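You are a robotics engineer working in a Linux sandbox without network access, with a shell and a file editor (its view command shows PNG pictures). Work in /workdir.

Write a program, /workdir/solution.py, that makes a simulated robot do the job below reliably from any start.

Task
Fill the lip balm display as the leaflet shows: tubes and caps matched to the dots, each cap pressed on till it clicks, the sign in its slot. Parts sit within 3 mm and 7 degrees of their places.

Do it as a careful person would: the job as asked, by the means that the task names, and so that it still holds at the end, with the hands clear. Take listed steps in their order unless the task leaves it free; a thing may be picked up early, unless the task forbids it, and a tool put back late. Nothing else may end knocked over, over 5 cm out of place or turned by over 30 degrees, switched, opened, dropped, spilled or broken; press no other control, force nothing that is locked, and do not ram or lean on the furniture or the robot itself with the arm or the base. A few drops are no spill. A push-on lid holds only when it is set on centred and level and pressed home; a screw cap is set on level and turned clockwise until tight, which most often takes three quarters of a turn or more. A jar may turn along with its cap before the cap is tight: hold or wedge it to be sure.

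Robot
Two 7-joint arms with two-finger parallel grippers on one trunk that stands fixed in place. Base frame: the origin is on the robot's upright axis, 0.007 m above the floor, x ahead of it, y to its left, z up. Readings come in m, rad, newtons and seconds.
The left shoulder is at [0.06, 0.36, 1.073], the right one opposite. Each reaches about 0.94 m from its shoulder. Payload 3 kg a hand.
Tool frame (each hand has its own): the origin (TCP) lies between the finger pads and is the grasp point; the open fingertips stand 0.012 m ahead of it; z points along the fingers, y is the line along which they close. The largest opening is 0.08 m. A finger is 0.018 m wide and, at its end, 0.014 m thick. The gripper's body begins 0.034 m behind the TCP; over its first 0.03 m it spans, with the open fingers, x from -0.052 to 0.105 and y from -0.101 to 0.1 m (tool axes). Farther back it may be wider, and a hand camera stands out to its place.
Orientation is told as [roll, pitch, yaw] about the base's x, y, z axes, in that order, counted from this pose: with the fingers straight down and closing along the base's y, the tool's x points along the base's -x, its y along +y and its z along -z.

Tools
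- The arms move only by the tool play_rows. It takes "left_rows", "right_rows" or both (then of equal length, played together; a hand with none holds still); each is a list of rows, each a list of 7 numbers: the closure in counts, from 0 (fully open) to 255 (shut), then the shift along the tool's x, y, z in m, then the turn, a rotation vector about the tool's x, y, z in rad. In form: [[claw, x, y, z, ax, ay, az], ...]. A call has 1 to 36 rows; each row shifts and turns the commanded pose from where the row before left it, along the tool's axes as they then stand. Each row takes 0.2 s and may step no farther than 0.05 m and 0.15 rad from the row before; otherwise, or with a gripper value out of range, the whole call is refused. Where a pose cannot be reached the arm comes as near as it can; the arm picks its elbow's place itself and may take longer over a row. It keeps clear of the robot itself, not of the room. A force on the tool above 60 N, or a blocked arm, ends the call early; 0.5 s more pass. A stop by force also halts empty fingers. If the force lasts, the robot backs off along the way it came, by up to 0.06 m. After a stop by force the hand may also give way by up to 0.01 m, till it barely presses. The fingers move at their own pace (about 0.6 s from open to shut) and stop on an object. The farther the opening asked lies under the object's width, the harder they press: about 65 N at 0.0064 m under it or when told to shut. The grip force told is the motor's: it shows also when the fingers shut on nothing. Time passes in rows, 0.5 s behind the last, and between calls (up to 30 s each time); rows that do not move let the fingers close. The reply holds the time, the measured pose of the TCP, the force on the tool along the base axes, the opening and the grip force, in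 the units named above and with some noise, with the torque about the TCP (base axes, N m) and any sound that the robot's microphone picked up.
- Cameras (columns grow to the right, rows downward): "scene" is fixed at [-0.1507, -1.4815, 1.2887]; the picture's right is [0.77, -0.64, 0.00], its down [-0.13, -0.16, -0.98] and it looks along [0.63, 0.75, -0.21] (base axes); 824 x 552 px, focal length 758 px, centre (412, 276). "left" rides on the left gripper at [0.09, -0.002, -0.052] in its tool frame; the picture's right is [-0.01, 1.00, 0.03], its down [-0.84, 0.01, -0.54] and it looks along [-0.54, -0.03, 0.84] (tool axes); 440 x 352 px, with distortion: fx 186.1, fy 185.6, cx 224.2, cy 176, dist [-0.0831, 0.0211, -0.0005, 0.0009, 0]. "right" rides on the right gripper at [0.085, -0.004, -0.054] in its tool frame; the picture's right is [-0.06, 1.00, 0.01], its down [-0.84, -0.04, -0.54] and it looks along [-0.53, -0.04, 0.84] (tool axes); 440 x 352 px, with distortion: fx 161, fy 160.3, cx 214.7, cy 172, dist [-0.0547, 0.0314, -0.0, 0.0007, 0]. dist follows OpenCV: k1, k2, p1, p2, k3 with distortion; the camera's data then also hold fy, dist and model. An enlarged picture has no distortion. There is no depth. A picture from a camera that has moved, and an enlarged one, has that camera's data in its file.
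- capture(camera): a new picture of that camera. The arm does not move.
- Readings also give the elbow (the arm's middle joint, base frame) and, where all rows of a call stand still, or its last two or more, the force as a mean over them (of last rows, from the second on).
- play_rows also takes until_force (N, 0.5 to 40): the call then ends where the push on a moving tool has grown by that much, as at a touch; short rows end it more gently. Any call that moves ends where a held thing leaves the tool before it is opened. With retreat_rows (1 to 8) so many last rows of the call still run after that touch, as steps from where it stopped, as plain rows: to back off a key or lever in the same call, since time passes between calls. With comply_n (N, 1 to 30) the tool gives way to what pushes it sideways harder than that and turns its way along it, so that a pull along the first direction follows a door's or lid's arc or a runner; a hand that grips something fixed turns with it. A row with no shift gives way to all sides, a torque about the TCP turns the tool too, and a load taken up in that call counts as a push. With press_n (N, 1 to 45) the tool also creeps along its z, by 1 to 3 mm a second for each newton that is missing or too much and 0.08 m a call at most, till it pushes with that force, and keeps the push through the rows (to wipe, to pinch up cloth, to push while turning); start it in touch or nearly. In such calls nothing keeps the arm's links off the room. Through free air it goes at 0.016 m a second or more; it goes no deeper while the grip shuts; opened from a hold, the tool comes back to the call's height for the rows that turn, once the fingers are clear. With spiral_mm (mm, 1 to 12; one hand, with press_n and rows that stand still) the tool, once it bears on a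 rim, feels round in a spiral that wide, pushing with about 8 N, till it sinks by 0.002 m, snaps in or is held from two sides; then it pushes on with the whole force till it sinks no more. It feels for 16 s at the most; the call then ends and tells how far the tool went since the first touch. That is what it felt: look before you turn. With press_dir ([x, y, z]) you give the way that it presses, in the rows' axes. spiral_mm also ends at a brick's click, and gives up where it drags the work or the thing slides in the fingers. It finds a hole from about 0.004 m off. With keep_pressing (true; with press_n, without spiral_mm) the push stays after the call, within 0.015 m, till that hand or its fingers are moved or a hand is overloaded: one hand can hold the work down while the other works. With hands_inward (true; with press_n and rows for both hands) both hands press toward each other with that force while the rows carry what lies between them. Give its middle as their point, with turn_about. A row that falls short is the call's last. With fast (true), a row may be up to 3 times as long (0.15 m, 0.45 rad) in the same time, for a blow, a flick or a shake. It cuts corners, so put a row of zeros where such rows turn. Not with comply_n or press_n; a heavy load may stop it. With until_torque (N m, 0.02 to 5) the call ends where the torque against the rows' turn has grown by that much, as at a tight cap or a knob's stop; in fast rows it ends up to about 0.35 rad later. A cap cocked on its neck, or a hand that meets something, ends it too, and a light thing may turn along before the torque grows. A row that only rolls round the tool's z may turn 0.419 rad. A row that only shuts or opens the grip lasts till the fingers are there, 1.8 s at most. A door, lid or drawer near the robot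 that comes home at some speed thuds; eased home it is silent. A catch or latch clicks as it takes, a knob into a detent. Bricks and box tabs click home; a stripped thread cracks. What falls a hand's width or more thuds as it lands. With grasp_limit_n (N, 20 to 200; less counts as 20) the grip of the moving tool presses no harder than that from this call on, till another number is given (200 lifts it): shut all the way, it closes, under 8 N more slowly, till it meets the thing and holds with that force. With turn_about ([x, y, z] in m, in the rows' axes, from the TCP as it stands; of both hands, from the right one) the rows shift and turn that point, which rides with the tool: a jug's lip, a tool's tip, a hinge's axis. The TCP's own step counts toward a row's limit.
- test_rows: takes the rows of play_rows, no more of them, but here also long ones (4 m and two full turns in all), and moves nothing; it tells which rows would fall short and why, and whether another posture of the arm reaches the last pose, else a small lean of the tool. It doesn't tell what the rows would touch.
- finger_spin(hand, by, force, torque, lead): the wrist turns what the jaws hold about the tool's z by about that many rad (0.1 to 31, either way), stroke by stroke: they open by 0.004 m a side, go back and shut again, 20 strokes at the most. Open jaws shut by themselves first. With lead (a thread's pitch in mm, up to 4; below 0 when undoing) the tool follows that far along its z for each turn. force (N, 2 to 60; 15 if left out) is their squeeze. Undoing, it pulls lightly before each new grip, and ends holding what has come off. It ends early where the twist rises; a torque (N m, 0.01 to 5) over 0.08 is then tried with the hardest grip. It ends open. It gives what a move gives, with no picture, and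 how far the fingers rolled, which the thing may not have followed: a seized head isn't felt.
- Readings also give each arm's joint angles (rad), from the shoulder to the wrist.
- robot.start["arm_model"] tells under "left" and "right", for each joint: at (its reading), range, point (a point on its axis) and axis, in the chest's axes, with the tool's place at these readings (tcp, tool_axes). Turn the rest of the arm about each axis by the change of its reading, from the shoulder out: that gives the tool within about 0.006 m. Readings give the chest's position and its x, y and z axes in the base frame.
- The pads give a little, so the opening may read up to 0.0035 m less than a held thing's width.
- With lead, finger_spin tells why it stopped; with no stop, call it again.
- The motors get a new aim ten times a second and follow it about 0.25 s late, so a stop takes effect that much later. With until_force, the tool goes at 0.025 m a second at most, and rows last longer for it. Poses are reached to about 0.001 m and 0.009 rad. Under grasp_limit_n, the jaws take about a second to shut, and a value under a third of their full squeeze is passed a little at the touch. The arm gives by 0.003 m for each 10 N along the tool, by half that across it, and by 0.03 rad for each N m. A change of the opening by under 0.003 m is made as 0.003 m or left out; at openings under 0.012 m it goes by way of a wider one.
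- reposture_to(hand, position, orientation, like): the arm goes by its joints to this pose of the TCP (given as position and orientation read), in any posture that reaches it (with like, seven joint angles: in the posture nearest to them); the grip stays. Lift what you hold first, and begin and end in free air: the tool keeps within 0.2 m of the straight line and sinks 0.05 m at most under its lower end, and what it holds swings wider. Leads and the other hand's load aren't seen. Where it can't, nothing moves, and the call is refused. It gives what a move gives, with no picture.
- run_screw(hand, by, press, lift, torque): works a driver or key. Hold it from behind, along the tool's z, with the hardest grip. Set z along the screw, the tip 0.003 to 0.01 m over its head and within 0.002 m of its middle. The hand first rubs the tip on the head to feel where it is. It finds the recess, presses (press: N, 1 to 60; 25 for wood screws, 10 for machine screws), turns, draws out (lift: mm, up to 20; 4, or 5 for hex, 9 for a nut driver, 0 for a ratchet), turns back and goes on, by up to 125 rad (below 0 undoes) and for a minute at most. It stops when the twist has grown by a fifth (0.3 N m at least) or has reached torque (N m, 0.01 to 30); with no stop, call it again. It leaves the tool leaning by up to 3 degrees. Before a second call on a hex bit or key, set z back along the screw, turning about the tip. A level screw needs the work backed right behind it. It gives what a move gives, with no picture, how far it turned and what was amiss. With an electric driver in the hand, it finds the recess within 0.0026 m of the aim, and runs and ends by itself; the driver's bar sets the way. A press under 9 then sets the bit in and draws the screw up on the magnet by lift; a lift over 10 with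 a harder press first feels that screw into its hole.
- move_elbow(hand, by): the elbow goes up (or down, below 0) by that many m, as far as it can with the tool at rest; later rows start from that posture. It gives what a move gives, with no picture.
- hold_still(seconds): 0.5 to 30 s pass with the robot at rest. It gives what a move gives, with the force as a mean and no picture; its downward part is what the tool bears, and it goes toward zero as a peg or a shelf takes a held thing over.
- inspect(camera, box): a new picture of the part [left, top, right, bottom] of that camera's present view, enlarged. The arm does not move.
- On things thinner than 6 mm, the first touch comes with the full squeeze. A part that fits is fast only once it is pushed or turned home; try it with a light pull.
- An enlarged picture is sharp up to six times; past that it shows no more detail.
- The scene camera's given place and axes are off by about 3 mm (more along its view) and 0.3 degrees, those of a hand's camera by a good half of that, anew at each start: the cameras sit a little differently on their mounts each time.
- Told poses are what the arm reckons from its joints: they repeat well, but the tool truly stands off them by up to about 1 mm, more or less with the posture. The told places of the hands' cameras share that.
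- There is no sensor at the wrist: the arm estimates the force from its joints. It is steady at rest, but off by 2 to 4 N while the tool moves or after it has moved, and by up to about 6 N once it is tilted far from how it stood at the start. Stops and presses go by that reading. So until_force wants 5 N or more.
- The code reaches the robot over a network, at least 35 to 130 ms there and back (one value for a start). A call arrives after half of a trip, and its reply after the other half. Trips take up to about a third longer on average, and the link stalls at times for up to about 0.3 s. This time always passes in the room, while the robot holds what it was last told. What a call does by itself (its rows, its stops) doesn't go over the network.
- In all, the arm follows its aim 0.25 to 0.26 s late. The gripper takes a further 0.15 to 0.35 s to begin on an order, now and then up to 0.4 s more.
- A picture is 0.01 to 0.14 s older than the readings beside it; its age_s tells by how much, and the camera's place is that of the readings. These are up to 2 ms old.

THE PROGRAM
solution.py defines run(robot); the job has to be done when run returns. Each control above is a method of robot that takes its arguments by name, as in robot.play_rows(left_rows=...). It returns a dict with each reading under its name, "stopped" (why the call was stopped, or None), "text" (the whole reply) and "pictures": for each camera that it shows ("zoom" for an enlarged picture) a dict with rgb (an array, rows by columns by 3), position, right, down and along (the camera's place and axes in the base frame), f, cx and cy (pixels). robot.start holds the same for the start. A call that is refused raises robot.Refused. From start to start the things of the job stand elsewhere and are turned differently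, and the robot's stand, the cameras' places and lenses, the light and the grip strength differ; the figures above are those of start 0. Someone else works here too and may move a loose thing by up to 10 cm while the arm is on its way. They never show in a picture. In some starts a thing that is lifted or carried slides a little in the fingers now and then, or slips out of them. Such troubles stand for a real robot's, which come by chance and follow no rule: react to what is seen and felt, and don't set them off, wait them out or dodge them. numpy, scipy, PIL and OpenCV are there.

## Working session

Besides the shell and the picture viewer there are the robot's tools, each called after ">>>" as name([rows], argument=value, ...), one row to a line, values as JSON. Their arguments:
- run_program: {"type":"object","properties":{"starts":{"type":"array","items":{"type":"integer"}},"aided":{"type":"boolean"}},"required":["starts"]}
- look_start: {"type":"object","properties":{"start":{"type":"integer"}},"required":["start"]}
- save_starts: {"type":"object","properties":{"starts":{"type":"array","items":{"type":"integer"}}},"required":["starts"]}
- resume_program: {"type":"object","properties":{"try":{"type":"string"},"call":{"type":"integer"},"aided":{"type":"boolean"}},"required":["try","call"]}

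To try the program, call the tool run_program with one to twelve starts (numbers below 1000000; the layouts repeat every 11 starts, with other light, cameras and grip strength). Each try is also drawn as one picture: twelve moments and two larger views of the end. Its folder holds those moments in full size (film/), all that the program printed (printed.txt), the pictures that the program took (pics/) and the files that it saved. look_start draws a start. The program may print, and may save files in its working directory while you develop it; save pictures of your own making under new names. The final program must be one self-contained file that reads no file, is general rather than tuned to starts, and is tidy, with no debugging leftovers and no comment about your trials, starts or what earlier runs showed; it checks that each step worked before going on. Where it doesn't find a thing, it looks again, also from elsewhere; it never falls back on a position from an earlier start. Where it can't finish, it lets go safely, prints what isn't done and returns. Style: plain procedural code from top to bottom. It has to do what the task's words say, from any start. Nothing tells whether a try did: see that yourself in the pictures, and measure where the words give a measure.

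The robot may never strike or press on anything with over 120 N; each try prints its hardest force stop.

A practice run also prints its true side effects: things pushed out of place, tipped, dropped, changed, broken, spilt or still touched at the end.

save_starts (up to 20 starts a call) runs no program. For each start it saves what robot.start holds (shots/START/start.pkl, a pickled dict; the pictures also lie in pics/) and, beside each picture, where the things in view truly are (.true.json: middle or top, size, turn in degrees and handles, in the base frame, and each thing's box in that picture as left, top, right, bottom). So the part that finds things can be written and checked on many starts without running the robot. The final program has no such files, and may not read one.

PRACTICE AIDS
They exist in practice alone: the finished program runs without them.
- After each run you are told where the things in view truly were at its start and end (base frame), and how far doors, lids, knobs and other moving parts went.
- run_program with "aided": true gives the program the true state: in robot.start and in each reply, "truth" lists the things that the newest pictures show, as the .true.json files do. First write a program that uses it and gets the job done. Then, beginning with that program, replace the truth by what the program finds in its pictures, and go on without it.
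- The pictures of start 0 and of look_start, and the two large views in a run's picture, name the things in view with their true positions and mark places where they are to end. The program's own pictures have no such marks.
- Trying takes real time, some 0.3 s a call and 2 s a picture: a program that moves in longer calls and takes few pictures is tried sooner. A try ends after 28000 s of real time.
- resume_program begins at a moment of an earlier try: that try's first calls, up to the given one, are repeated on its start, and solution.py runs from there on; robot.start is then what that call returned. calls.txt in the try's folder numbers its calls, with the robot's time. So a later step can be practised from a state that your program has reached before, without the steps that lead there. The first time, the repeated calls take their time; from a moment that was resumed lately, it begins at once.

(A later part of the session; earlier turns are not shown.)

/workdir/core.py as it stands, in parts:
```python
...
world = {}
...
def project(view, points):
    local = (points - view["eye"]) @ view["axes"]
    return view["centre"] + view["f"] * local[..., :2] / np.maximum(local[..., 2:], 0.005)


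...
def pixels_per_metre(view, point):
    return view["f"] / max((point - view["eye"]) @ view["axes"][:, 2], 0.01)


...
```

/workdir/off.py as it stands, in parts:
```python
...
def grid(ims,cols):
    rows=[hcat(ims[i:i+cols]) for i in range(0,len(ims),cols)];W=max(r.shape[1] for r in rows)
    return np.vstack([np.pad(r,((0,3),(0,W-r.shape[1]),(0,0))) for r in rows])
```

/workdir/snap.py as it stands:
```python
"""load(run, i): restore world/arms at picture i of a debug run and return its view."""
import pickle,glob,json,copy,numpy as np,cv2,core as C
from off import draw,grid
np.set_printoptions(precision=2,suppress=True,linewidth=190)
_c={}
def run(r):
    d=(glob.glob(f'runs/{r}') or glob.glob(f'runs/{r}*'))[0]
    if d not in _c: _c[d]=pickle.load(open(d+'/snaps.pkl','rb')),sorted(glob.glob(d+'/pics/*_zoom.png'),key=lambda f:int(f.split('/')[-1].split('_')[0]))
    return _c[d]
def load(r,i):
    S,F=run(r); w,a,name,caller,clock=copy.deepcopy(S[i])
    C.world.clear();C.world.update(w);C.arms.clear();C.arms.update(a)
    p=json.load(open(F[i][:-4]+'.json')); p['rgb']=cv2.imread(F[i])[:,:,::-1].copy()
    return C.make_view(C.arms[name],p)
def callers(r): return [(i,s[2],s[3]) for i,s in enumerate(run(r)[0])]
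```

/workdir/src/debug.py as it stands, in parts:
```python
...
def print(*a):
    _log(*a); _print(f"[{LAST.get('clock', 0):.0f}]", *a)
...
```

>>> run_program(starts=[0,1,2,3,4,5,6,7,8,9,10], aided=true)

```text
start 0: the program ran to its end; ended at 148 s after 99 calls; force stops 0; side effects: none; picture: runs/029_start0/film.png
truly, at the start (base frame, m): lip balm display stand middle [0.767, -0.03, 0.771], turned -112.0 degrees; open lip balm tube middle [0.774, 0.243, 0.773], turned -137.0 degrees; open lip balm tube middle [0.762, 0.142, 0.773], turned -21.0 degrees; open lip balm tube middle [0.752, 0.208, 0.773], turned -92.0 degrees; open lip balm tube middle [0.822, 0.182, 0.773], turned -41.0 degrees; open lip balm tube middle [0.851, 0.199, 0.773], turned 37.0 degrees; open lip balm tube middle [0.821, 0.138, 0.773], turned 179.0 degrees; open lip balm tube middle [0.846, 0.289, 0.773], turned -151.0 degrees; header sign middle [0.831, -0.288, 0.785], turned 85.0 degrees; lip balm cap middle [0.778, -0.326, 0.752], turned -119.0 degrees; lip balm cap middle [0.763, -0.206, 0.752], turned -35.0 degrees; lip balm cap middle [0.713, -0.217, 0.752], turned 14.0 degrees; lip balm cap middle [0.74, -0.354, 0.752], turned -17.0 degrees; lip balm cap middle [0.777, -0.243, 0.752], turned 148.0 degrees; lip balm cap middle [0.698, -0.308, 0.752], turned -150.0 degrees; lip balm cap middle [0.693, -0.27, 0.752], turned -51.0 degrees
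truly, at the end (base frame, m): lip balm display stand middle [0.767, -0.03, 0.771], turned -112.0 degrees; open lip balm tube middle [0.774, 0.243, 0.773], turned -137.0 degrees; open lip balm tube middle [0.762, 0.142, 0.773], turned -21.0 degrees; open lip balm tube middle [0.752, 0.208, 0.773], turned -92.0 degrees; open lip balm tube middle [0.822, 0.182, 0.773], turned -41.0 degrees; open lip balm tube middle [0.851, 0.199, 0.773], turned 37.0 degrees; open lip balm tube middle [0.821, 0.138, 0.773], turned 179.0 degrees; open lip balm tube middle [0.846, 0.289, 0.773], turned -151.0 degrees; header sign middle [0.75, -0.279, 0.757], turned 93.0 degrees; lip balm cap middle [0.777, -0.325, 0.752], turned -119.0 degrees; lip balm cap middle [0.763, -0.206, 0.752], turned -35.0 degrees; lip balm cap middle [0.697, -0.218, 0.752], turned 18.0 degrees; lip balm cap middle [0.74, -0.356, 0.752], turned -13.0 degrees; lip balm cap middle [0.777, -0.243, 0.752], turned 148.0 degrees; lip balm cap middle [0.698, -0.308, 0.752], turned -150.0 degrees; lip balm cap middle [0.693, -0.27, 0.752], turned -51.0 degrees
[29] Trouble: the red cap is no longer where it was
[61] Trouble: the red cap is no longer where it was
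[107] Trouble: the sign is no longer between the fingers
[148] The display is filled.

start 1: the program ran to its end; ended at 97 s after 59 calls; force stops 0; side effects: none; picture: runs/029_start1/film.png
truly, at the start (base frame, m): lip balm display stand middle [0.787, -0.039, 0.786], turned -98.0 degrees; open lip balm tube middle [0.794, 0.172, 0.789], turned 98.0 degrees; open lip balm tube middle [0.839, 0.158, 0.789], turned -33.0 degrees; open lip balm tube middle [0.757, 0.129, 0.789], turned 79.0 degrees; open lip balm tube middle [0.818, 0.133, 0.789], turned 124.0 degrees; open lip balm tube middle [0.829, 0.277, 0.789], turned -45.0 degrees; open lip balm tube middle [0.846, 0.187, 0.789], turned 54.0 degrees; open lip balm tube middle [0.782, 0.236, 0.789], turned -155.0 degrees; header sign middle [0.872, -0.28, 0.8], turned 86.0 degrees; lip balm cap middle [0.733, -0.292, 0.768], turned -12.0 degrees; lip balm cap middle [0.793, -0.263, 0.768], turned 147.0 degrees; lip balm cap middle [0.815, -0.284, 0.768], turned -39.0 degrees; lip balm cap middle [0.801, -0.331, 0.768], turned -44.0 degrees; lip balm cap middle [0.812, -0.215, 0.768], turned 47.0 degrees; lip balm cap middle [0.741, -0.205, 0.768], turned -52.0 degrees; lip balm cap middle [0.751, -0.338, 0.768], turned 105.0 degrees
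truly, at the end (base frame, m): lip balm display stand middle [0.787, -0.039, 0.786], turned -98.0 degrees; open lip balm tube middle [0.794, 0.172, 0.789], turned 98.0 degrees; open lip balm tube middle [0.839, 0.158, 0.789], turned -33.0 degrees; open lip balm tube middle [0.757, 0.129, 0.789], turned 79.0 degrees; open lip balm tube middle [0.818, 0.133, 0.789], turned 124.0 degrees; open lip balm tube middle [0.829, 0.277, 0.789], turned -45.0 degrees; open lip balm tube middle [0.846, 0.187, 0.789], turned 54.0 degrees; open lip balm tube middle [0.783, 0.236, 0.789], turned -155.0 degrees; header sign middle [0.863, -0.276, 0.774], turned 95.0 degrees; lip balm cap middle [0.734, -0.292, 0.768], turned -12.0 degrees; lip balm cap middle [0.794, -0.263, 0.768], turned 147.0 degrees; lip balm cap middle [0.816, -0.284, 0.768], turned -39.0 degrees; lip balm cap middle [0.801, -0.331, 0.768], turned -44.0 degrees; lip balm cap middle [0.812, -0.215, 0.768], turned 47.0 degrees; lip balm cap middle [0.742, -0.205, 0.768], turned -52.0 degrees; lip balm cap middle [0.751, -0.338, 0.768], turned 105.0 degrees
[46] Trouble: the sign is no longer between the fingers
[97] The display is filled.

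start 2: the program ran to its end; ended at 97 s after 61 calls; force stops 0; side effects: none; picture: runs/029_start2/film.png
truly, at the start (base frame, m): lip balm display stand middle [0.781, -0.065, 0.779], turned -86.0 degrees; open lip balm tube middle [0.83, 0.206, 0.781], turned 36.0 degrees; open lip balm tube middle [0.777, 0.201, 0.781], turned 22.0 degrees; open lip balm tube middle [0.752, 0.128, 0.781], turned -92.0 degrees; open lip balm tube middle [0.762, 0.245, 0.781], turned 90.0 degrees; open lip balm tube middle [0.836, 0.166, 0.781], turned -56.0 degrees; open lip balm tube middle [0.872, 0.232, 0.781], turned 47.0 degrees; open lip balm tube middle [0.841, 0.095, 0.781], turned 68.0 degrees; header sign middle [0.871, -0.317, 0.793], turned 85.0 degrees; lip balm cap middle [0.804, -0.244, 0.759], turned -143.0 degrees; lip balm cap middle [0.784, -0.379, 0.759], turned 60.0 degrees; lip balm cap middle [0.734, -0.29, 0.759], turned 77.0 degrees; lip balm cap middle [0.79, -0.289, 0.759], turned 2.0 degrees; lip balm cap middle [0.762, -0.337, 0.759], turned 62.0 degrees; lip balm cap middle [0.76, -0.252, 0.759], turned 116.0 degrees; lip balm cap middle [0.814, -0.33, 0.759], turned -159.0 degrees
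truly, at the end (base frame, m): lip balm display stand middle [0.781, -0.065, 0.779], turned -86.0 degrees; open lip balm tube middle [0.83, 0.206, 0.781], turned 36.0 degrees; open lip balm tube middle [0.777, 0.201, 0.781], turned 22.0 degrees; open lip balm tube middle [0.752, 0.128, 0.781], turned -92.0 degrees; open lip balm tube middle [0.762, 0.245, 0.781], turned 90.0 degrees; open lip balm tube middle [0.836, 0.167, 0.781], turned -56.0 degrees; open lip balm tube middle [0.872, 0.232, 0.781], turned 47.0 degrees; open lip balm tube middle [0.841, 0.095, 0.781], turned 68.0 degrees; header sign middle [0.864, -0.27, 0.804], turned 86.0 degrees; lip balm cap middle [0.804, -0.244, 0.759], turned -143.0 degrees; lip balm cap middle [0.784, -0.379, 0.759], turned 60.0 degrees; lip balm cap middle [0.734, -0.29, 0.759], turned 77.0 degrees; lip balm cap middle [0.79, -0.289, 0.759], turned 2.0 degrees; lip balm cap middle [0.762, -0.337, 0.759], turned 62.0 degrees; lip balm cap middle [0.76, -0.252, 0.759], turned 116.0 degrees; lip balm cap middle [0.814, -0.33, 0.759], turned -159.0 degrees
[51] Trouble: the sign is no longer between the fingers
[97] The display is filled.

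start 3: the program ran to its end; ended at 101 s after 62 calls; force stops 0; side effects: none; picture: runs/029_start3/film.png
truly, at the start (base frame, m): lip balm display stand middle [0.766, 0.146, 0.768], turned -104.0 degrees; open lip balm tube middle [0.812, 0.296, 0.77], turned -9.0 degrees; open lip balm tube middle [0.797, 0.347, 0.77], turned -14.0 degrees; open lip balm tube middle [0.758, 0.278, 0.77], turned -57.0 degrees; open lip balm tube middle [0.796, 0.375, 0.77], turned 63.0 degrees; open lip balm tube middle [0.716, 0.385, 0.77], turned -31.0 degrees; open lip balm tube middle [0.73, 0.328, 0.77], turned 132.0 degrees; open lip balm tube middle [0.793, 0.423, 0.77], turned -102.0 degrees; header sign middle [0.866, -0.101, 0.781], turned 105.0 degrees; lip balm cap middle [0.749, -0.086, 0.75], turned -110.0 degrees; lip balm cap middle [0.838, -0.078, 0.75], turned 151.0 degrees; lip balm cap middle [0.827, -0.112, 0.75], turned -169.0 degrees; lip balm cap middle [0.825, -0.033, 0.75], turned -74.0 degrees; lip balm cap middle [0.755, -0.155, 0.75], turned 165.0 degrees; lip balm cap middle [0.83, -0.15, 0.75], turned 38.0 degrees; lip balm cap middle [0.742, -0.056, 0.75], turned 103.0 degrees
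truly, at the end (base frame, m): lip balm display stand middle [0.767, 0.146, 0.768], turned -104.0 degrees; open lip balm tube middle [0.812, 0.296, 0.77], turned -9.0 degrees; open lip balm tube middle [0.797, 0.347, 0.77], turned -14.0 degrees; open lip balm tube middle [0.758, 0.278, 0.77], turned -57.0 degrees; open lip balm tube middle [0.796, 0.375, 0.77], turned 63.0 degrees; open lip balm tube middle [0.716, 0.385, 0.77], turned -31.0 degrees; open lip balm tube middle [0.73, 0.328, 0.77], turned 132.0 degrees; open lip balm tube middle [0.793, 0.423, 0.77], turned -102.0 degrees; header sign middle [0.812, -0.02, 0.757], turned -97.0 degrees; lip balm cap middle [0.749, -0.086, 0.75], turned -110.0 degrees; lip balm cap middle [0.844, -0.096, 0.748], turned -165.0 degrees; lip balm cap middle [0.827, -0.112, 0.75], turned -169.0 degrees; lip balm cap middle [0.755, -0.155, 0.75], turned 165.0 degrees; lip balm cap middle [0.831, -0.15, 0.75], turned 38.0 degrees; lip balm cap middle [0.743, -0.056, 0.75], turned 103.0 degrees; banded soap middle [0.582, -0.638, 0.823], turned 168.0 degrees
[52] Trouble: the sign is no longer between the fingers
[101] The display is filled.

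start 4: the program ran to its end; ended at 88 s after 60 calls; force stops 0; side effects: none; picture: runs/029_start4/film.png
truly, at the start (base frame, m): lip balm display stand middle [0.789, -0.059, 0.768], turned -88.0 degrees; open lip balm tube middle [0.775, 0.138, 0.77], turned 13.0 degrees; open lip balm tube middle [0.836, 0.194, 0.77], turned -87.0 degrees; open lip balm tube middle [0.835, 0.128, 0.77], turned 104.0 degrees; open lip balm tube middle [0.791, 0.224, 0.77], turned 121.0 degrees; open lip balm tube middle [0.826, 0.099, 0.77], turned -141.0 degrees; open lip balm tube middle [0.846, 0.243, 0.77], turned 126.0 degrees; open lip balm tube middle [0.747, 0.11, 0.77], turned 33.0 degrees; header sign middle [0.851, -0.303, 0.781], turned 84.0 degrees; lip balm cap middle [0.784, -0.276, 0.75], turned 54.0 degrees; lip balm cap middle [0.774, -0.344, 0.75], turned -77.0 degrees; lip balm cap middle [0.73, -0.301, 0.75], turned -96.0 degrees; lip balm cap middle [0.737, -0.222, 0.75], turned -64.0 degrees; lip balm cap middle [0.724, -0.357, 0.75], turned 82.0 degrees; lip balm cap middle [0.783, -0.385, 0.75], turned 115.0 degrees; lip balm cap middle [0.807, -0.226, 0.75], turned 74.0 degrees
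truly, at the end (base frame, m): lip balm display stand middle [0.79, -0.061, 0.768], turned -87.0 degrees; open lip balm tube middle [0.775, 0.136, 0.77], turned 14.0 degrees; open lip balm tube middle [0.837, 0.193, 0.77], turned -87.0 degrees; open lip balm tube middle [0.836, 0.126, 0.77], turned 104.0 degrees; open lip balm tube middle [0.791, 0.222, 0.77], turned 121.0 degrees; open lip balm tube middle [0.826, 0.098, 0.77], turned -141.0 degrees; open lip balm tube middle [0.846, 0.241, 0.77], turned 126.0 degrees; open lip balm tube middle [0.748, 0.109, 0.77], turned 33.0 degrees; header sign middle [0.832, -0.315, 0.752], turned 83.0 degrees; lip balm cap middle [0.786, -0.278, 0.75], turned 54.0 degrees; lip balm cap middle [0.77, -0.346, 0.75], turned -78.0 degrees; lip balm cap middle [0.732, -0.302, 0.75], turned -96.0 degrees; lip balm cap middle [0.738, -0.224, 0.75], turned -64.0 degrees; lip balm cap middle [0.726, -0.359, 0.75], turned 82.0 degrees; lip balm cap middle [0.784, -0.386, 0.75], turned 115.0 degrees; lip balm cap middle [0.809, -0.227, 0.75], turned 74.0 degrees
[48] Trouble: the sign is no longer between the fingers
[88] The display is filled.

start 5: the program ran to its end; ended at 95 s after 60 calls; force stops 0; side effects: none; picture: runs/029_start5/film.png
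truly, at the start (base frame, m): lip balm display stand middle [0.806, 0.038, 0.778], turned -108.0 degrees; open lip balm tube middle [0.803, 0.224, 0.781], turned 100.0 degrees; open lip balm tube middle [0.753, 0.185, 0.781], turned -32.0 degrees; open lip balm tube middle [0.806, 0.336, 0.781], turned 117.0 degrees; open lip balm tube middle [0.823, 0.18, 0.781], turned 97.0 degrees; open lip balm tube middle [0.744, 0.255, 0.781], turned 178.0 degrees; open lip balm tube middle [0.826, 0.277, 0.781], turned -143.0 degrees; open lip balm tube middle [0.765, 0.303, 0.781], turned -157.0 degrees; header sign middle [0.865, -0.219, 0.792], turned 90.0 degrees; lip balm cap middle [0.793, -0.163, 0.76], turned -117.0 degrees; lip balm cap middle [0.821, -0.142, 0.76], turned 30.0 degrees; lip balm cap middle [0.801, -0.25, 0.76], turned -165.0 degrees; lip balm cap middle [0.746, -0.15, 0.76], turned -77.0 degrees; lip balm cap middle [0.727, -0.203, 0.76], turned -132.0 degrees; lip balm cap middle [0.82, -0.297, 0.76], turned 11.0 degrees; lip balm cap middle [0.756, -0.264, 0.76], turned -61.0 degrees
truly, at the end (base frame, m): lip balm display stand middle [0.806, 0.038, 0.778], turned -108.0 degrees; open lip balm tube middle [0.803, 0.224, 0.781], turned 100.0 degrees; open lip balm tube middle [0.753, 0.185, 0.781], turned -32.0 degrees; open lip balm tube middle [0.806, 0.336, 0.781], turned 117.0 degrees; open lip balm tube middle [0.823, 0.18, 0.781], turned 97.0 degrees; open lip balm tube middle [0.744, 0.255, 0.781], turned 178.0 degrees; open lip balm tube middle [0.826, 0.277, 0.781], turned -143.0 degrees; open lip balm tube middle [0.765, 0.303, 0.781], turned -157.0 degrees; header sign middle [0.83, -0.136, 0.769], turned 88.0 degrees; lip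 balm cap middle [0.793, -0.163, 0.76], turned -117.0 degrees; lip balm cap middle [0.821, -0.142, 0.76], turned 30.0 degrees; lip balm cap middle [0.801, -0.25, 0.76], turned -165.0 degrees; lip balm cap middle [0.746, -0.15, 0.76], turned -77.0 degrees; lip balm cap middle [0.727, -0.203, 0.76], turned -132.0 degrees; lip balm cap middle [0.82, -0.297, 0.76], turned 11.0 degrees; lip balm cap middle [0.756, -0.264, 0.76], turned -61.0 degrees
[48] Trouble: the sign is no longer between the fingers
[95] The display is filled.

start 6: the program ran to its end; ended at 108 s after 61 calls; force stops 0; side effects: none; picture: runs/029_start6/film.png
truly, at the start (base frame, m): lip balm display stand middle [0.785, 0.104, 0.767], turned -103.0 degrees; open lip balm tube middle [0.808, 0.308, 0.77], turned -42.0 degrees; open lip balm tube middle [0.805, 0.412, 0.77], turned 148.0 degrees; open lip balm tube middle [0.729, 0.369, 0.77], turned 146.0 degrees; open lip balm tube middle [0.801, 0.278, 0.77], turned -171.0 degrees; open lip balm tube middle [0.73, 0.318, 0.77], turned -125.0 degrees; open lip balm tube middle [0.734, 0.42, 0.77], turned -43.0 degrees; open lip balm tube middle [0.775, 0.385, 0.77], turned 174.0 degrees; header sign middle [0.887, -0.112, 0.781], turned 93.0 degrees; lip balm cap middle [0.825, -0.069, 0.748], turned -64.0 degrees; lip balm cap middle [0.753, -0.18, 0.748], turned -54.0 degrees; lip balm cap middle [0.779, -0.103, 0.748], turned 154.0 degrees; lip balm cap middle [0.803, -0.04, 0.748], turned 104.0 degrees; lip balm cap middle [0.751, -0.061, 0.748], turned 144.0 degrees; lip balm cap middle [0.812, -0.178, 0.748], turned -101.0 degrees; lip balm cap middle [0.806, -0.125, 0.748], turned -167.0 degrees
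truly, at the end (base frame, m): lip balm display stand middle [0.786, 0.105, 0.767], turned -103.0 degrees; open lip balm tube middle [0.809, 0.308, 0.77], turned -42.0 degrees; open lip balm tube middle [0.805, 0.412, 0.77], turned 149.0 degrees; open lip balm tube middle [0.729, 0.369, 0.77], turned 146.0 degrees; open lip balm tube middle [0.802, 0.279, 0.77], turned -171.0 degrees; open lip balm tube middle [0.731, 0.318, 0.77], turned -125.0 degrees; open lip balm tube middle [0.735, 0.42, 0.77], turned -43.0 degrees; open lip balm tube middle [0.776, 0.385, 0.77], turned 175.0 degrees; header sign middle [0.87, -0.116, 0.756], turned 90.0 degrees; lip balm cap middle [0.827, -0.069, 0.748], turned -63.0 degrees; lip balm cap middle [0.755, -0.18, 0.748], turned -54.0 degrees; lip balm cap middle [0.781, -0.103, 0.748], turned 154.0 degrees; lip balm cap middle [0.805, -0.04, 0.748], turned 104.0 degrees; lip balm cap middle [0.753, -0.061, 0.748], turned 145.0 degrees; lip balm cap middle [0.814, -0.178, 0.748], turned -101.0 degrees; lip balm cap middle [0.809, -0.124, 0.748], turned -167.0 degrees
[49] Trouble: the sign is no longer between the fingers
[108] The display is filled.

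start 7: the program ran to its end; ended at 92 s after 61 calls; force stops 0; side effects: none; picture: runs/029_start7/film.png
truly, at the start (base frame, m): lip balm display stand middle [0.779, -0.002, 0.771], turned -77.0 degrees; open lip balm tube middle [0.77, 0.301, 0.773], turned 19.0 degrees; open lip balm tube middle [0.832, 0.223, 0.773], turned 135.0 degrees; open lip balm tube middle [0.816, 0.263, 0.773], turned -124.0 degrees; open lip balm tube middle [0.769, 0.25, 0.773], turned -51.0 degrees; open lip balm tube middle [0.763, 0.222, 0.773], turned 151.0 degrees; open lip balm tube middle [0.83, 0.172, 0.773], turned 88.0 degrees; open lip balm tube middle [0.817, 0.306, 0.773], turned 150.0 degrees; header sign middle [0.881, -0.231, 0.785], turned 88.0 degrees; lip balm cap middle [0.725, -0.225, 0.752], turned -6.0 degrees; lip balm cap middle [0.723, -0.276, 0.752], turned -68.0 degrees; lip balm cap middle [0.75, -0.15, 0.752], turned -78.0 degrees; lip balm cap middle [0.796, -0.292, 0.752], turned 21.0 degrees; lip balm cap middle [0.813, -0.269, 0.752], turned 102.0 degrees; lip balm cap middle [0.806, -0.15, 0.752], turned -61.0 degrees; lip balm cap middle [0.8, -0.19, 0.752], turned -128.0 degrees
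truly, at the end (base frame, m): lip balm display stand middle [0.779, -0.002, 0.771], turned -77.0 degrees; open lip balm tube middle [0.771, 0.301, 0.773], turned 19.0 degrees; open lip balm tube middle [0.832, 0.223, 0.773], turned 135.0 degrees; open lip balm tube middle [0.816, 0.263, 0.773], turned -124.0 degrees; open lip balm tube middle [0.769, 0.25, 0.773], turned -51.0 degrees; open lip balm tube middle [0.763, 0.222, 0.773], turned 151.0 degrees; open lip balm tube middle [0.83, 0.172, 0.773], turned 88.0 degrees; open lip balm tube middle [0.818, 0.306, 0.773], turned 150.0 degrees; header sign middle [0.635, -0.128, 0.743], turned 162.0 degrees; lip balm cap middle [0.725, -0.225, 0.752], turned -6.0 degrees; lip balm cap middle [0.724, -0.276, 0.752], turned -68.0 degrees; lip balm cap middle [0.751, -0.15, 0.752], turned -78.0 degrees; lip balm cap middle [0.797, -0.292, 0.752], turned 21.0 degrees; lip balm cap middle [0.814, -0.269, 0.752], turned 102.0 degrees; lip balm cap middle [0.806, -0.15, 0.752], turned -61.0 degrees; lip balm cap middle [0.801, -0.19, 0.752], turned -128.0 degrees
[50] Trouble: the sign is no longer between the fingers
[92] The display is filled.

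start 8: the program ran to its end; ended at 95 s after 60 calls; force stops 0; side effects: none; picture: runs/029_start8/film.png
truly, at the start (base frame, m): lip balm display stand middle [0.806, 0.076, 0.766], turned -69.0 degrees; open lip balm tube middle [0.74, 0.222, 0.769], turned -2.0 degrees; open lip balm tube middle [0.805, 0.33, 0.769], turned -77.0 degrees; open lip balm tube middle [0.77, 0.25, 0.769], turned 163.0 degrees; open lip balm tube middle [0.813, 0.267, 0.769], turned 147.0 degrees; open lip balm tube middle [0.8, 0.209, 0.769], turned 143.0 degrees; open lip balm tube middle [0.82, 0.298, 0.769], turned -81.0 degrees; open lip balm tube middle [0.778, 0.302, 0.769], turned -102.0 degrees; header sign middle [0.904, -0.167, 0.78], turned 93.0 degrees; lip balm cap middle [0.76, -0.21, 0.748], turned 176.0 degrees; lip balm cap middle [0.819, -0.114, 0.748], turned 91.0 degrees; lip balm cap middle [0.837, -0.27, 0.748], turned 179.0 degrees; lip balm cap middle [0.802, -0.196, 0.748], turned -119.0 degrees; lip balm cap middle [0.75, -0.171, 0.748], turned -117.0 degrees; lip balm cap middle [0.823, -0.169, 0.748], turned -154.0 degrees; lip balm cap middle [0.754, -0.133, 0.748], turned 101.0 degrees
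truly, at the end (base frame, m): lip balm display stand middle [0.806, 0.076, 0.766], turned -69.0 degrees; open lip balm tube middle [0.74, 0.222, 0.769], turned -2.0 degrees; open lip balm tube middle [0.805, 0.33, 0.769], turned -77.0 degrees; open lip balm tube middle [0.77, 0.25, 0.769], turned 163.0 degrees; open lip balm tube middle [0.813, 0.267, 0.769], turned 147.0 degrees; open lip balm tube middle [0.8, 0.209, 0.769], turned 143.0 degrees; open lip balm tube middle [0.82, 0.298, 0.769], turned -81.0 degrees; open lip balm tube middle [0.778, 0.302, 0.769], turned -102.0 degrees; header sign middle [0.723, 0.014, 0.74], turned -68.0 degrees; lip balm cap middle [0.76, -0.21, 0.748], turned 176.0 degrees; lip balm cap middle [0.777, -0.252, 0.747], turned -146.0 degrees; lip balm cap middle [0.837, -0.27, 0.748], turned 179.0 degrees; lip balm cap middle [0.802, -0.196, 0.748], turned -119.0 degrees; lip balm cap middle [0.75, -0.171, 0.748], turned -117.0 degrees; lip balm cap middle [0.823, -0.169, 0.748], turned -154.0 degrees; lip balm cap middle [0.754, -0.133, 0.748], turned 101.0 degrees
[49] Trouble: the sign is no longer between the fingers
[95] The display is filled.

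start 9: the program ran to its end; ended at 91 s after 61 calls; force stops 0; side effects: none; picture: runs/029_start9/film.png
truly, at the start (base frame, m): lip balm display stand middle [0.779, -0.052, 0.782], turned -107.0 degrees; open lip balm tube middle [0.823, 0.117, 0.785], turned 73.0 degrees; open lip balm tube middle [0.763, 0.122, 0.785], turned 154.0 degrees; open lip balm tube middle [0.835, 0.266, 0.785], turned 154.0 degrees; open lip balm tube middle [0.813, 0.24, 0.785], turned -121.0 degrees; open lip balm tube middle [0.767, 0.267, 0.785], turned 63.0 degrees; open lip balm tube middle [0.767, 0.196, 0.785], turned -86.0 degrees; open lip balm tube middle [0.839, 0.15, 0.785], turned -178.0 degrees; header sign middle [0.838, -0.284, 0.796], turned 80.0 degrees; lip balm cap middle [0.707, -0.257, 0.763], turned -56.0 degrees; lip balm cap middle [0.796, -0.34, 0.763], turned -27.0 degrees; lip balm cap middle [0.727, -0.3, 0.763], turned -110.0 degrees; lip balm cap middle [0.777, -0.196, 0.763], turned -134.0 degrees; lip balm cap middle [0.798, -0.259, 0.763], turned 153.0 degrees; lip balm cap middle [0.766, -0.301, 0.763], turned 96.0 degrees; lip balm cap middle [0.722, -0.204, 0.763], turned -75.0 degrees
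truly, at the end (base frame, m): lip balm display stand middle [0.779, -0.052, 0.782], turned -107.0 degrees; open lip balm tube middle [0.823, 0.117, 0.785], turned 73.0 degrees; open lip balm tube middle [0.763, 0.122, 0.785], turned 154.0 degrees; open lip balm tube middle [0.835, 0.266, 0.785], turned 154.0 degrees; open lip balm tube middle [0.813, 0.24, 0.785], turned -121.0 degrees; open lip balm tube middle [0.767, 0.267, 0.785], turned 63.0 degrees; open lip balm tube middle [0.767, 0.196, 0.785], turned -86.0 degrees; open lip balm tube middle [0.839, 0.15, 0.785], turned -178.0 degrees; header sign middle [0.867, -0.152, 0.773], turned 32.0 degrees; lip balm cap middle [0.707, -0.257, 0.763], turned -56.0 degrees; lip balm cap middle [0.796, -0.34, 0.763], turned -27.0 degrees; lip balm cap middle [0.727, -0.3, 0.763], turned -110.0 degrees; lip balm cap middle [0.777, -0.196, 0.763], turned -134.0 degrees; lip balm cap middle [0.798, -0.259, 0.763], turned 153.0 degrees; lip balm cap middle [0.766, -0.301, 0.763], turned 96.0 degrees; lip balm cap middle [0.722, -0.204, 0.763], turned -75.0 degrees
[48] Trouble: the sign is no longer between the fingers
[91] The display is filled.

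start 10: the program ran to its end; ended at 99 s after 62 calls; force stops 0; side effects: none; picture: runs/029_start10/film.png
truly, at the start (base frame, m): lip balm display stand middle [0.777, 0.019, 0.777], turned -93.0 degrees; open lip balm tube middle [0.769, 0.311, 0.779], turned -154.0 degrees; open lip balm tube middle [0.834, 0.335, 0.779], turned 172.0 degrees; open lip balm tube middle [0.822, 0.212, 0.779], turned 94.0 degrees; open lip balm tube middle [0.747, 0.257, 0.779], turned -43.0 degrees; open lip balm tube middle [0.744, 0.222, 0.779], turned -17.0 degrees; open lip balm tube middle [0.831, 0.26, 0.779], turned -1.0 degrees; open lip balm tube middle [0.806, 0.181, 0.779], turned -158.0 degrees; header sign middle [0.897, -0.224, 0.791], turned 91.0 degrees; lip balm cap middle [0.802, -0.211, 0.757], turned 132.0 degrees; lip balm cap middle [0.738, -0.256, 0.757], turned -71.0 degrees; lip balm cap middle [0.802, -0.267, 0.757], turned 45.0 degrees; lip balm cap middle [0.733, -0.165, 0.757], turned 13.0 degrees; lip balm cap middle [0.808, -0.296, 0.757], turned 85.0 degrees; lip balm cap middle [0.801, -0.166, 0.757], turned -36.0 degrees; lip balm cap middle [0.747, -0.214, 0.757], turned -36.0 degrees
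truly, at the end (base frame, m): lip balm display stand middle [0.777, 0.019, 0.777], turned -93.0 degrees; open lip balm tube middle [0.769, 0.311, 0.779], turned -154.0 degrees; open lip balm tube middle [0.834, 0.335, 0.779], turned 172.0 degrees; open lip balm tube middle [0.822, 0.212, 0.779], turned 94.0 degrees; open lip balm tube middle [0.747, 0.257, 0.779], turned -43.0 degrees; open lip balm tube middle [0.744, 0.222, 0.779], turned -17.0 degrees; open lip balm tube middle [0.831, 0.26, 0.779], turned -1.0 degrees; open lip balm tube middle [0.806, 0.181, 0.779], turned -158.0 degrees; header sign middle [0.82, -0.15, 0.764], turned 88.0 degrees; lip balm cap middle [0.798, -0.222, 0.757], turned 134.0 degrees; lip balm cap middle [0.738, -0.256, 0.757], turned -71.0 degrees; lip balm cap middle [0.802, -0.267, 0.757], turned 45.0 degrees; lip balm cap middle [0.733, -0.165, 0.757], turned 13.0 degrees; lip balm cap middle [0.808, -0.296, 0.757], turned 85.0 degrees; lip balm cap middle [0.801, -0.166, 0.757], turned -36.0 degrees; lip balm cap middle [0.747, -0.214, 0.757], turned -36.0 degrees
[50] Trouble: the sign is no longer between the fingers
[99] The display is filled.
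```

```bash
cd /workdir && cat > signset.py <<'EOF'
import pickle,snap,numpy as np,core as C
from snap import *
def case(s,run='029',n=12):
    r=f'{run}_start{s}'; cs=callers(r)
    last=max(i for i,a,c in cs if not c.startswith('survey'))
    T=pickle.load(open(f'runs/{r}/truths.pkl','rb'))
    vs=[load(r,i) for i in range(last+1,last+1+n)]
    t=[t for i in range(last+1,last+1+n) for t in T[i] or [] if 'sign' in t['name']][0]
    C.world['loose']={}; C.world['views']=vs
    return vs,t
EOF
python3 - <<'EOF'
from signset import *
import cv2
ims=[]
for run,s in [('029',s) for s in range(11)]+[('027',35)]:
    vs,t=case(s,run); print(s,t['centre'],t['yaw'],t['tilt'])
    c=np.array(t['centre']); v=min(vs,key=lambda v:np.linalg.norm(C.project(v,c)-(220,176)))
    p=C.project(v,c); im=np.clip(255*(v['rgb']/255)**0.8,0,255).astype(np.uint8)[:,:,::-1]
    k=320/(0.24*C.pixels_per_metre(v,c)); im=cv2.warpAffine(im,np.array([[k,0,160-k*p[0]],[0,k,130-k*p[1]]]),(320,260),flags=cv2.INTER_CUBIC)
    ims.append(im[::-1,::-1].copy())
cv2.imwrite('v/a.png',grid(ims,4))
st=pickle.load(open('shots/0/start.pkl','rb')); print(st['arm_model']['right']['range'])
EOF
```

```text
0 [0.75, -0.279, 0.757] 93.0 108
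1 [0.863, -0.276, 0.774] 95.0 85
2 [0.864, -0.27, 0.804] 86.0 15
3 [0.812, -0.02, 0.757] -97.0 112
4 [0.832, -0.315, 0.752] 83.0 104
5 [0.83, -0.136, 0.769] 88.0 74
6 [0.87, -0.116, 0.756] 90.0 85
7 [0.635, -0.128, 0.743] 162.0 90
8 [0.723, 0.014, 0.74] -68.0 90
9 [0.867, -0.152, 0.773] 32.0 66
10 [0.82, -0.15, 0.764] 88.0 70
35 [0.858, -0.323, 0.763] 85.0 106
[[-2.86234, 2.86234], [-1.72788, 1.72788], [-2.86234, 2.86234], [0.10472, 3.03687], [-2.86234, 2.86234], [-0.57596, 3.12414], [-3.64774, 2.07694]]
```

View /workdir/v/a.png

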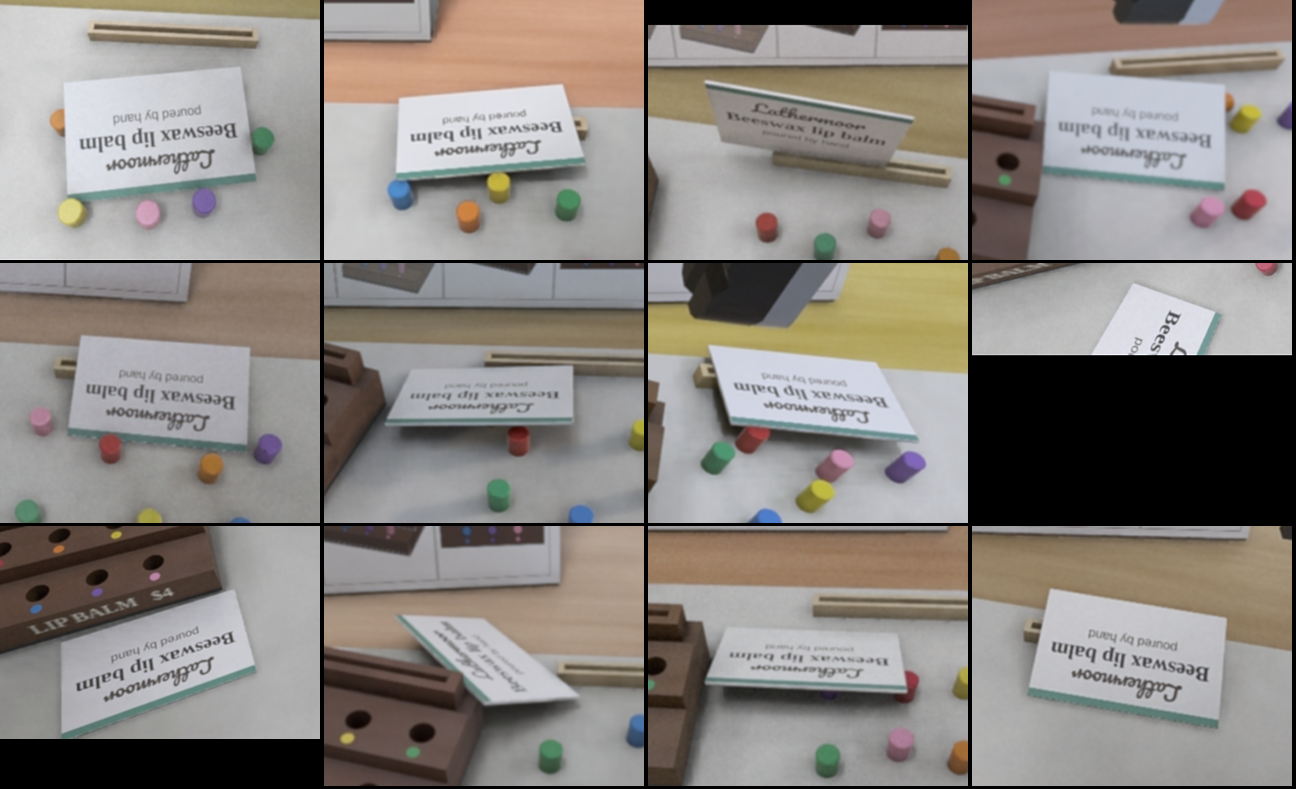

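```bash
cd /workdir && wc -l src/*.py && cat build.sh
```

```text
   142 src/debug.py
   183 src/p1_head.py
   103 src/p2_world.py
   173 src/p3_motion.py
   337 src/p4_vision.py
   406 src/p5_find.py
   264 src/p6_plan.py
   332 src/p7_parts.py
   188 src/p8_sign.py
    84 src/p9_job.py
  2212 total
#!/bin/bash
cd /workdir
cat src/p[0-9]*.py > core.py
cp core.py solution.py
if [ -n "$1" ]; then cat src/$1.py >> solution.py; fi
python3 -m py_compile solution.py
```

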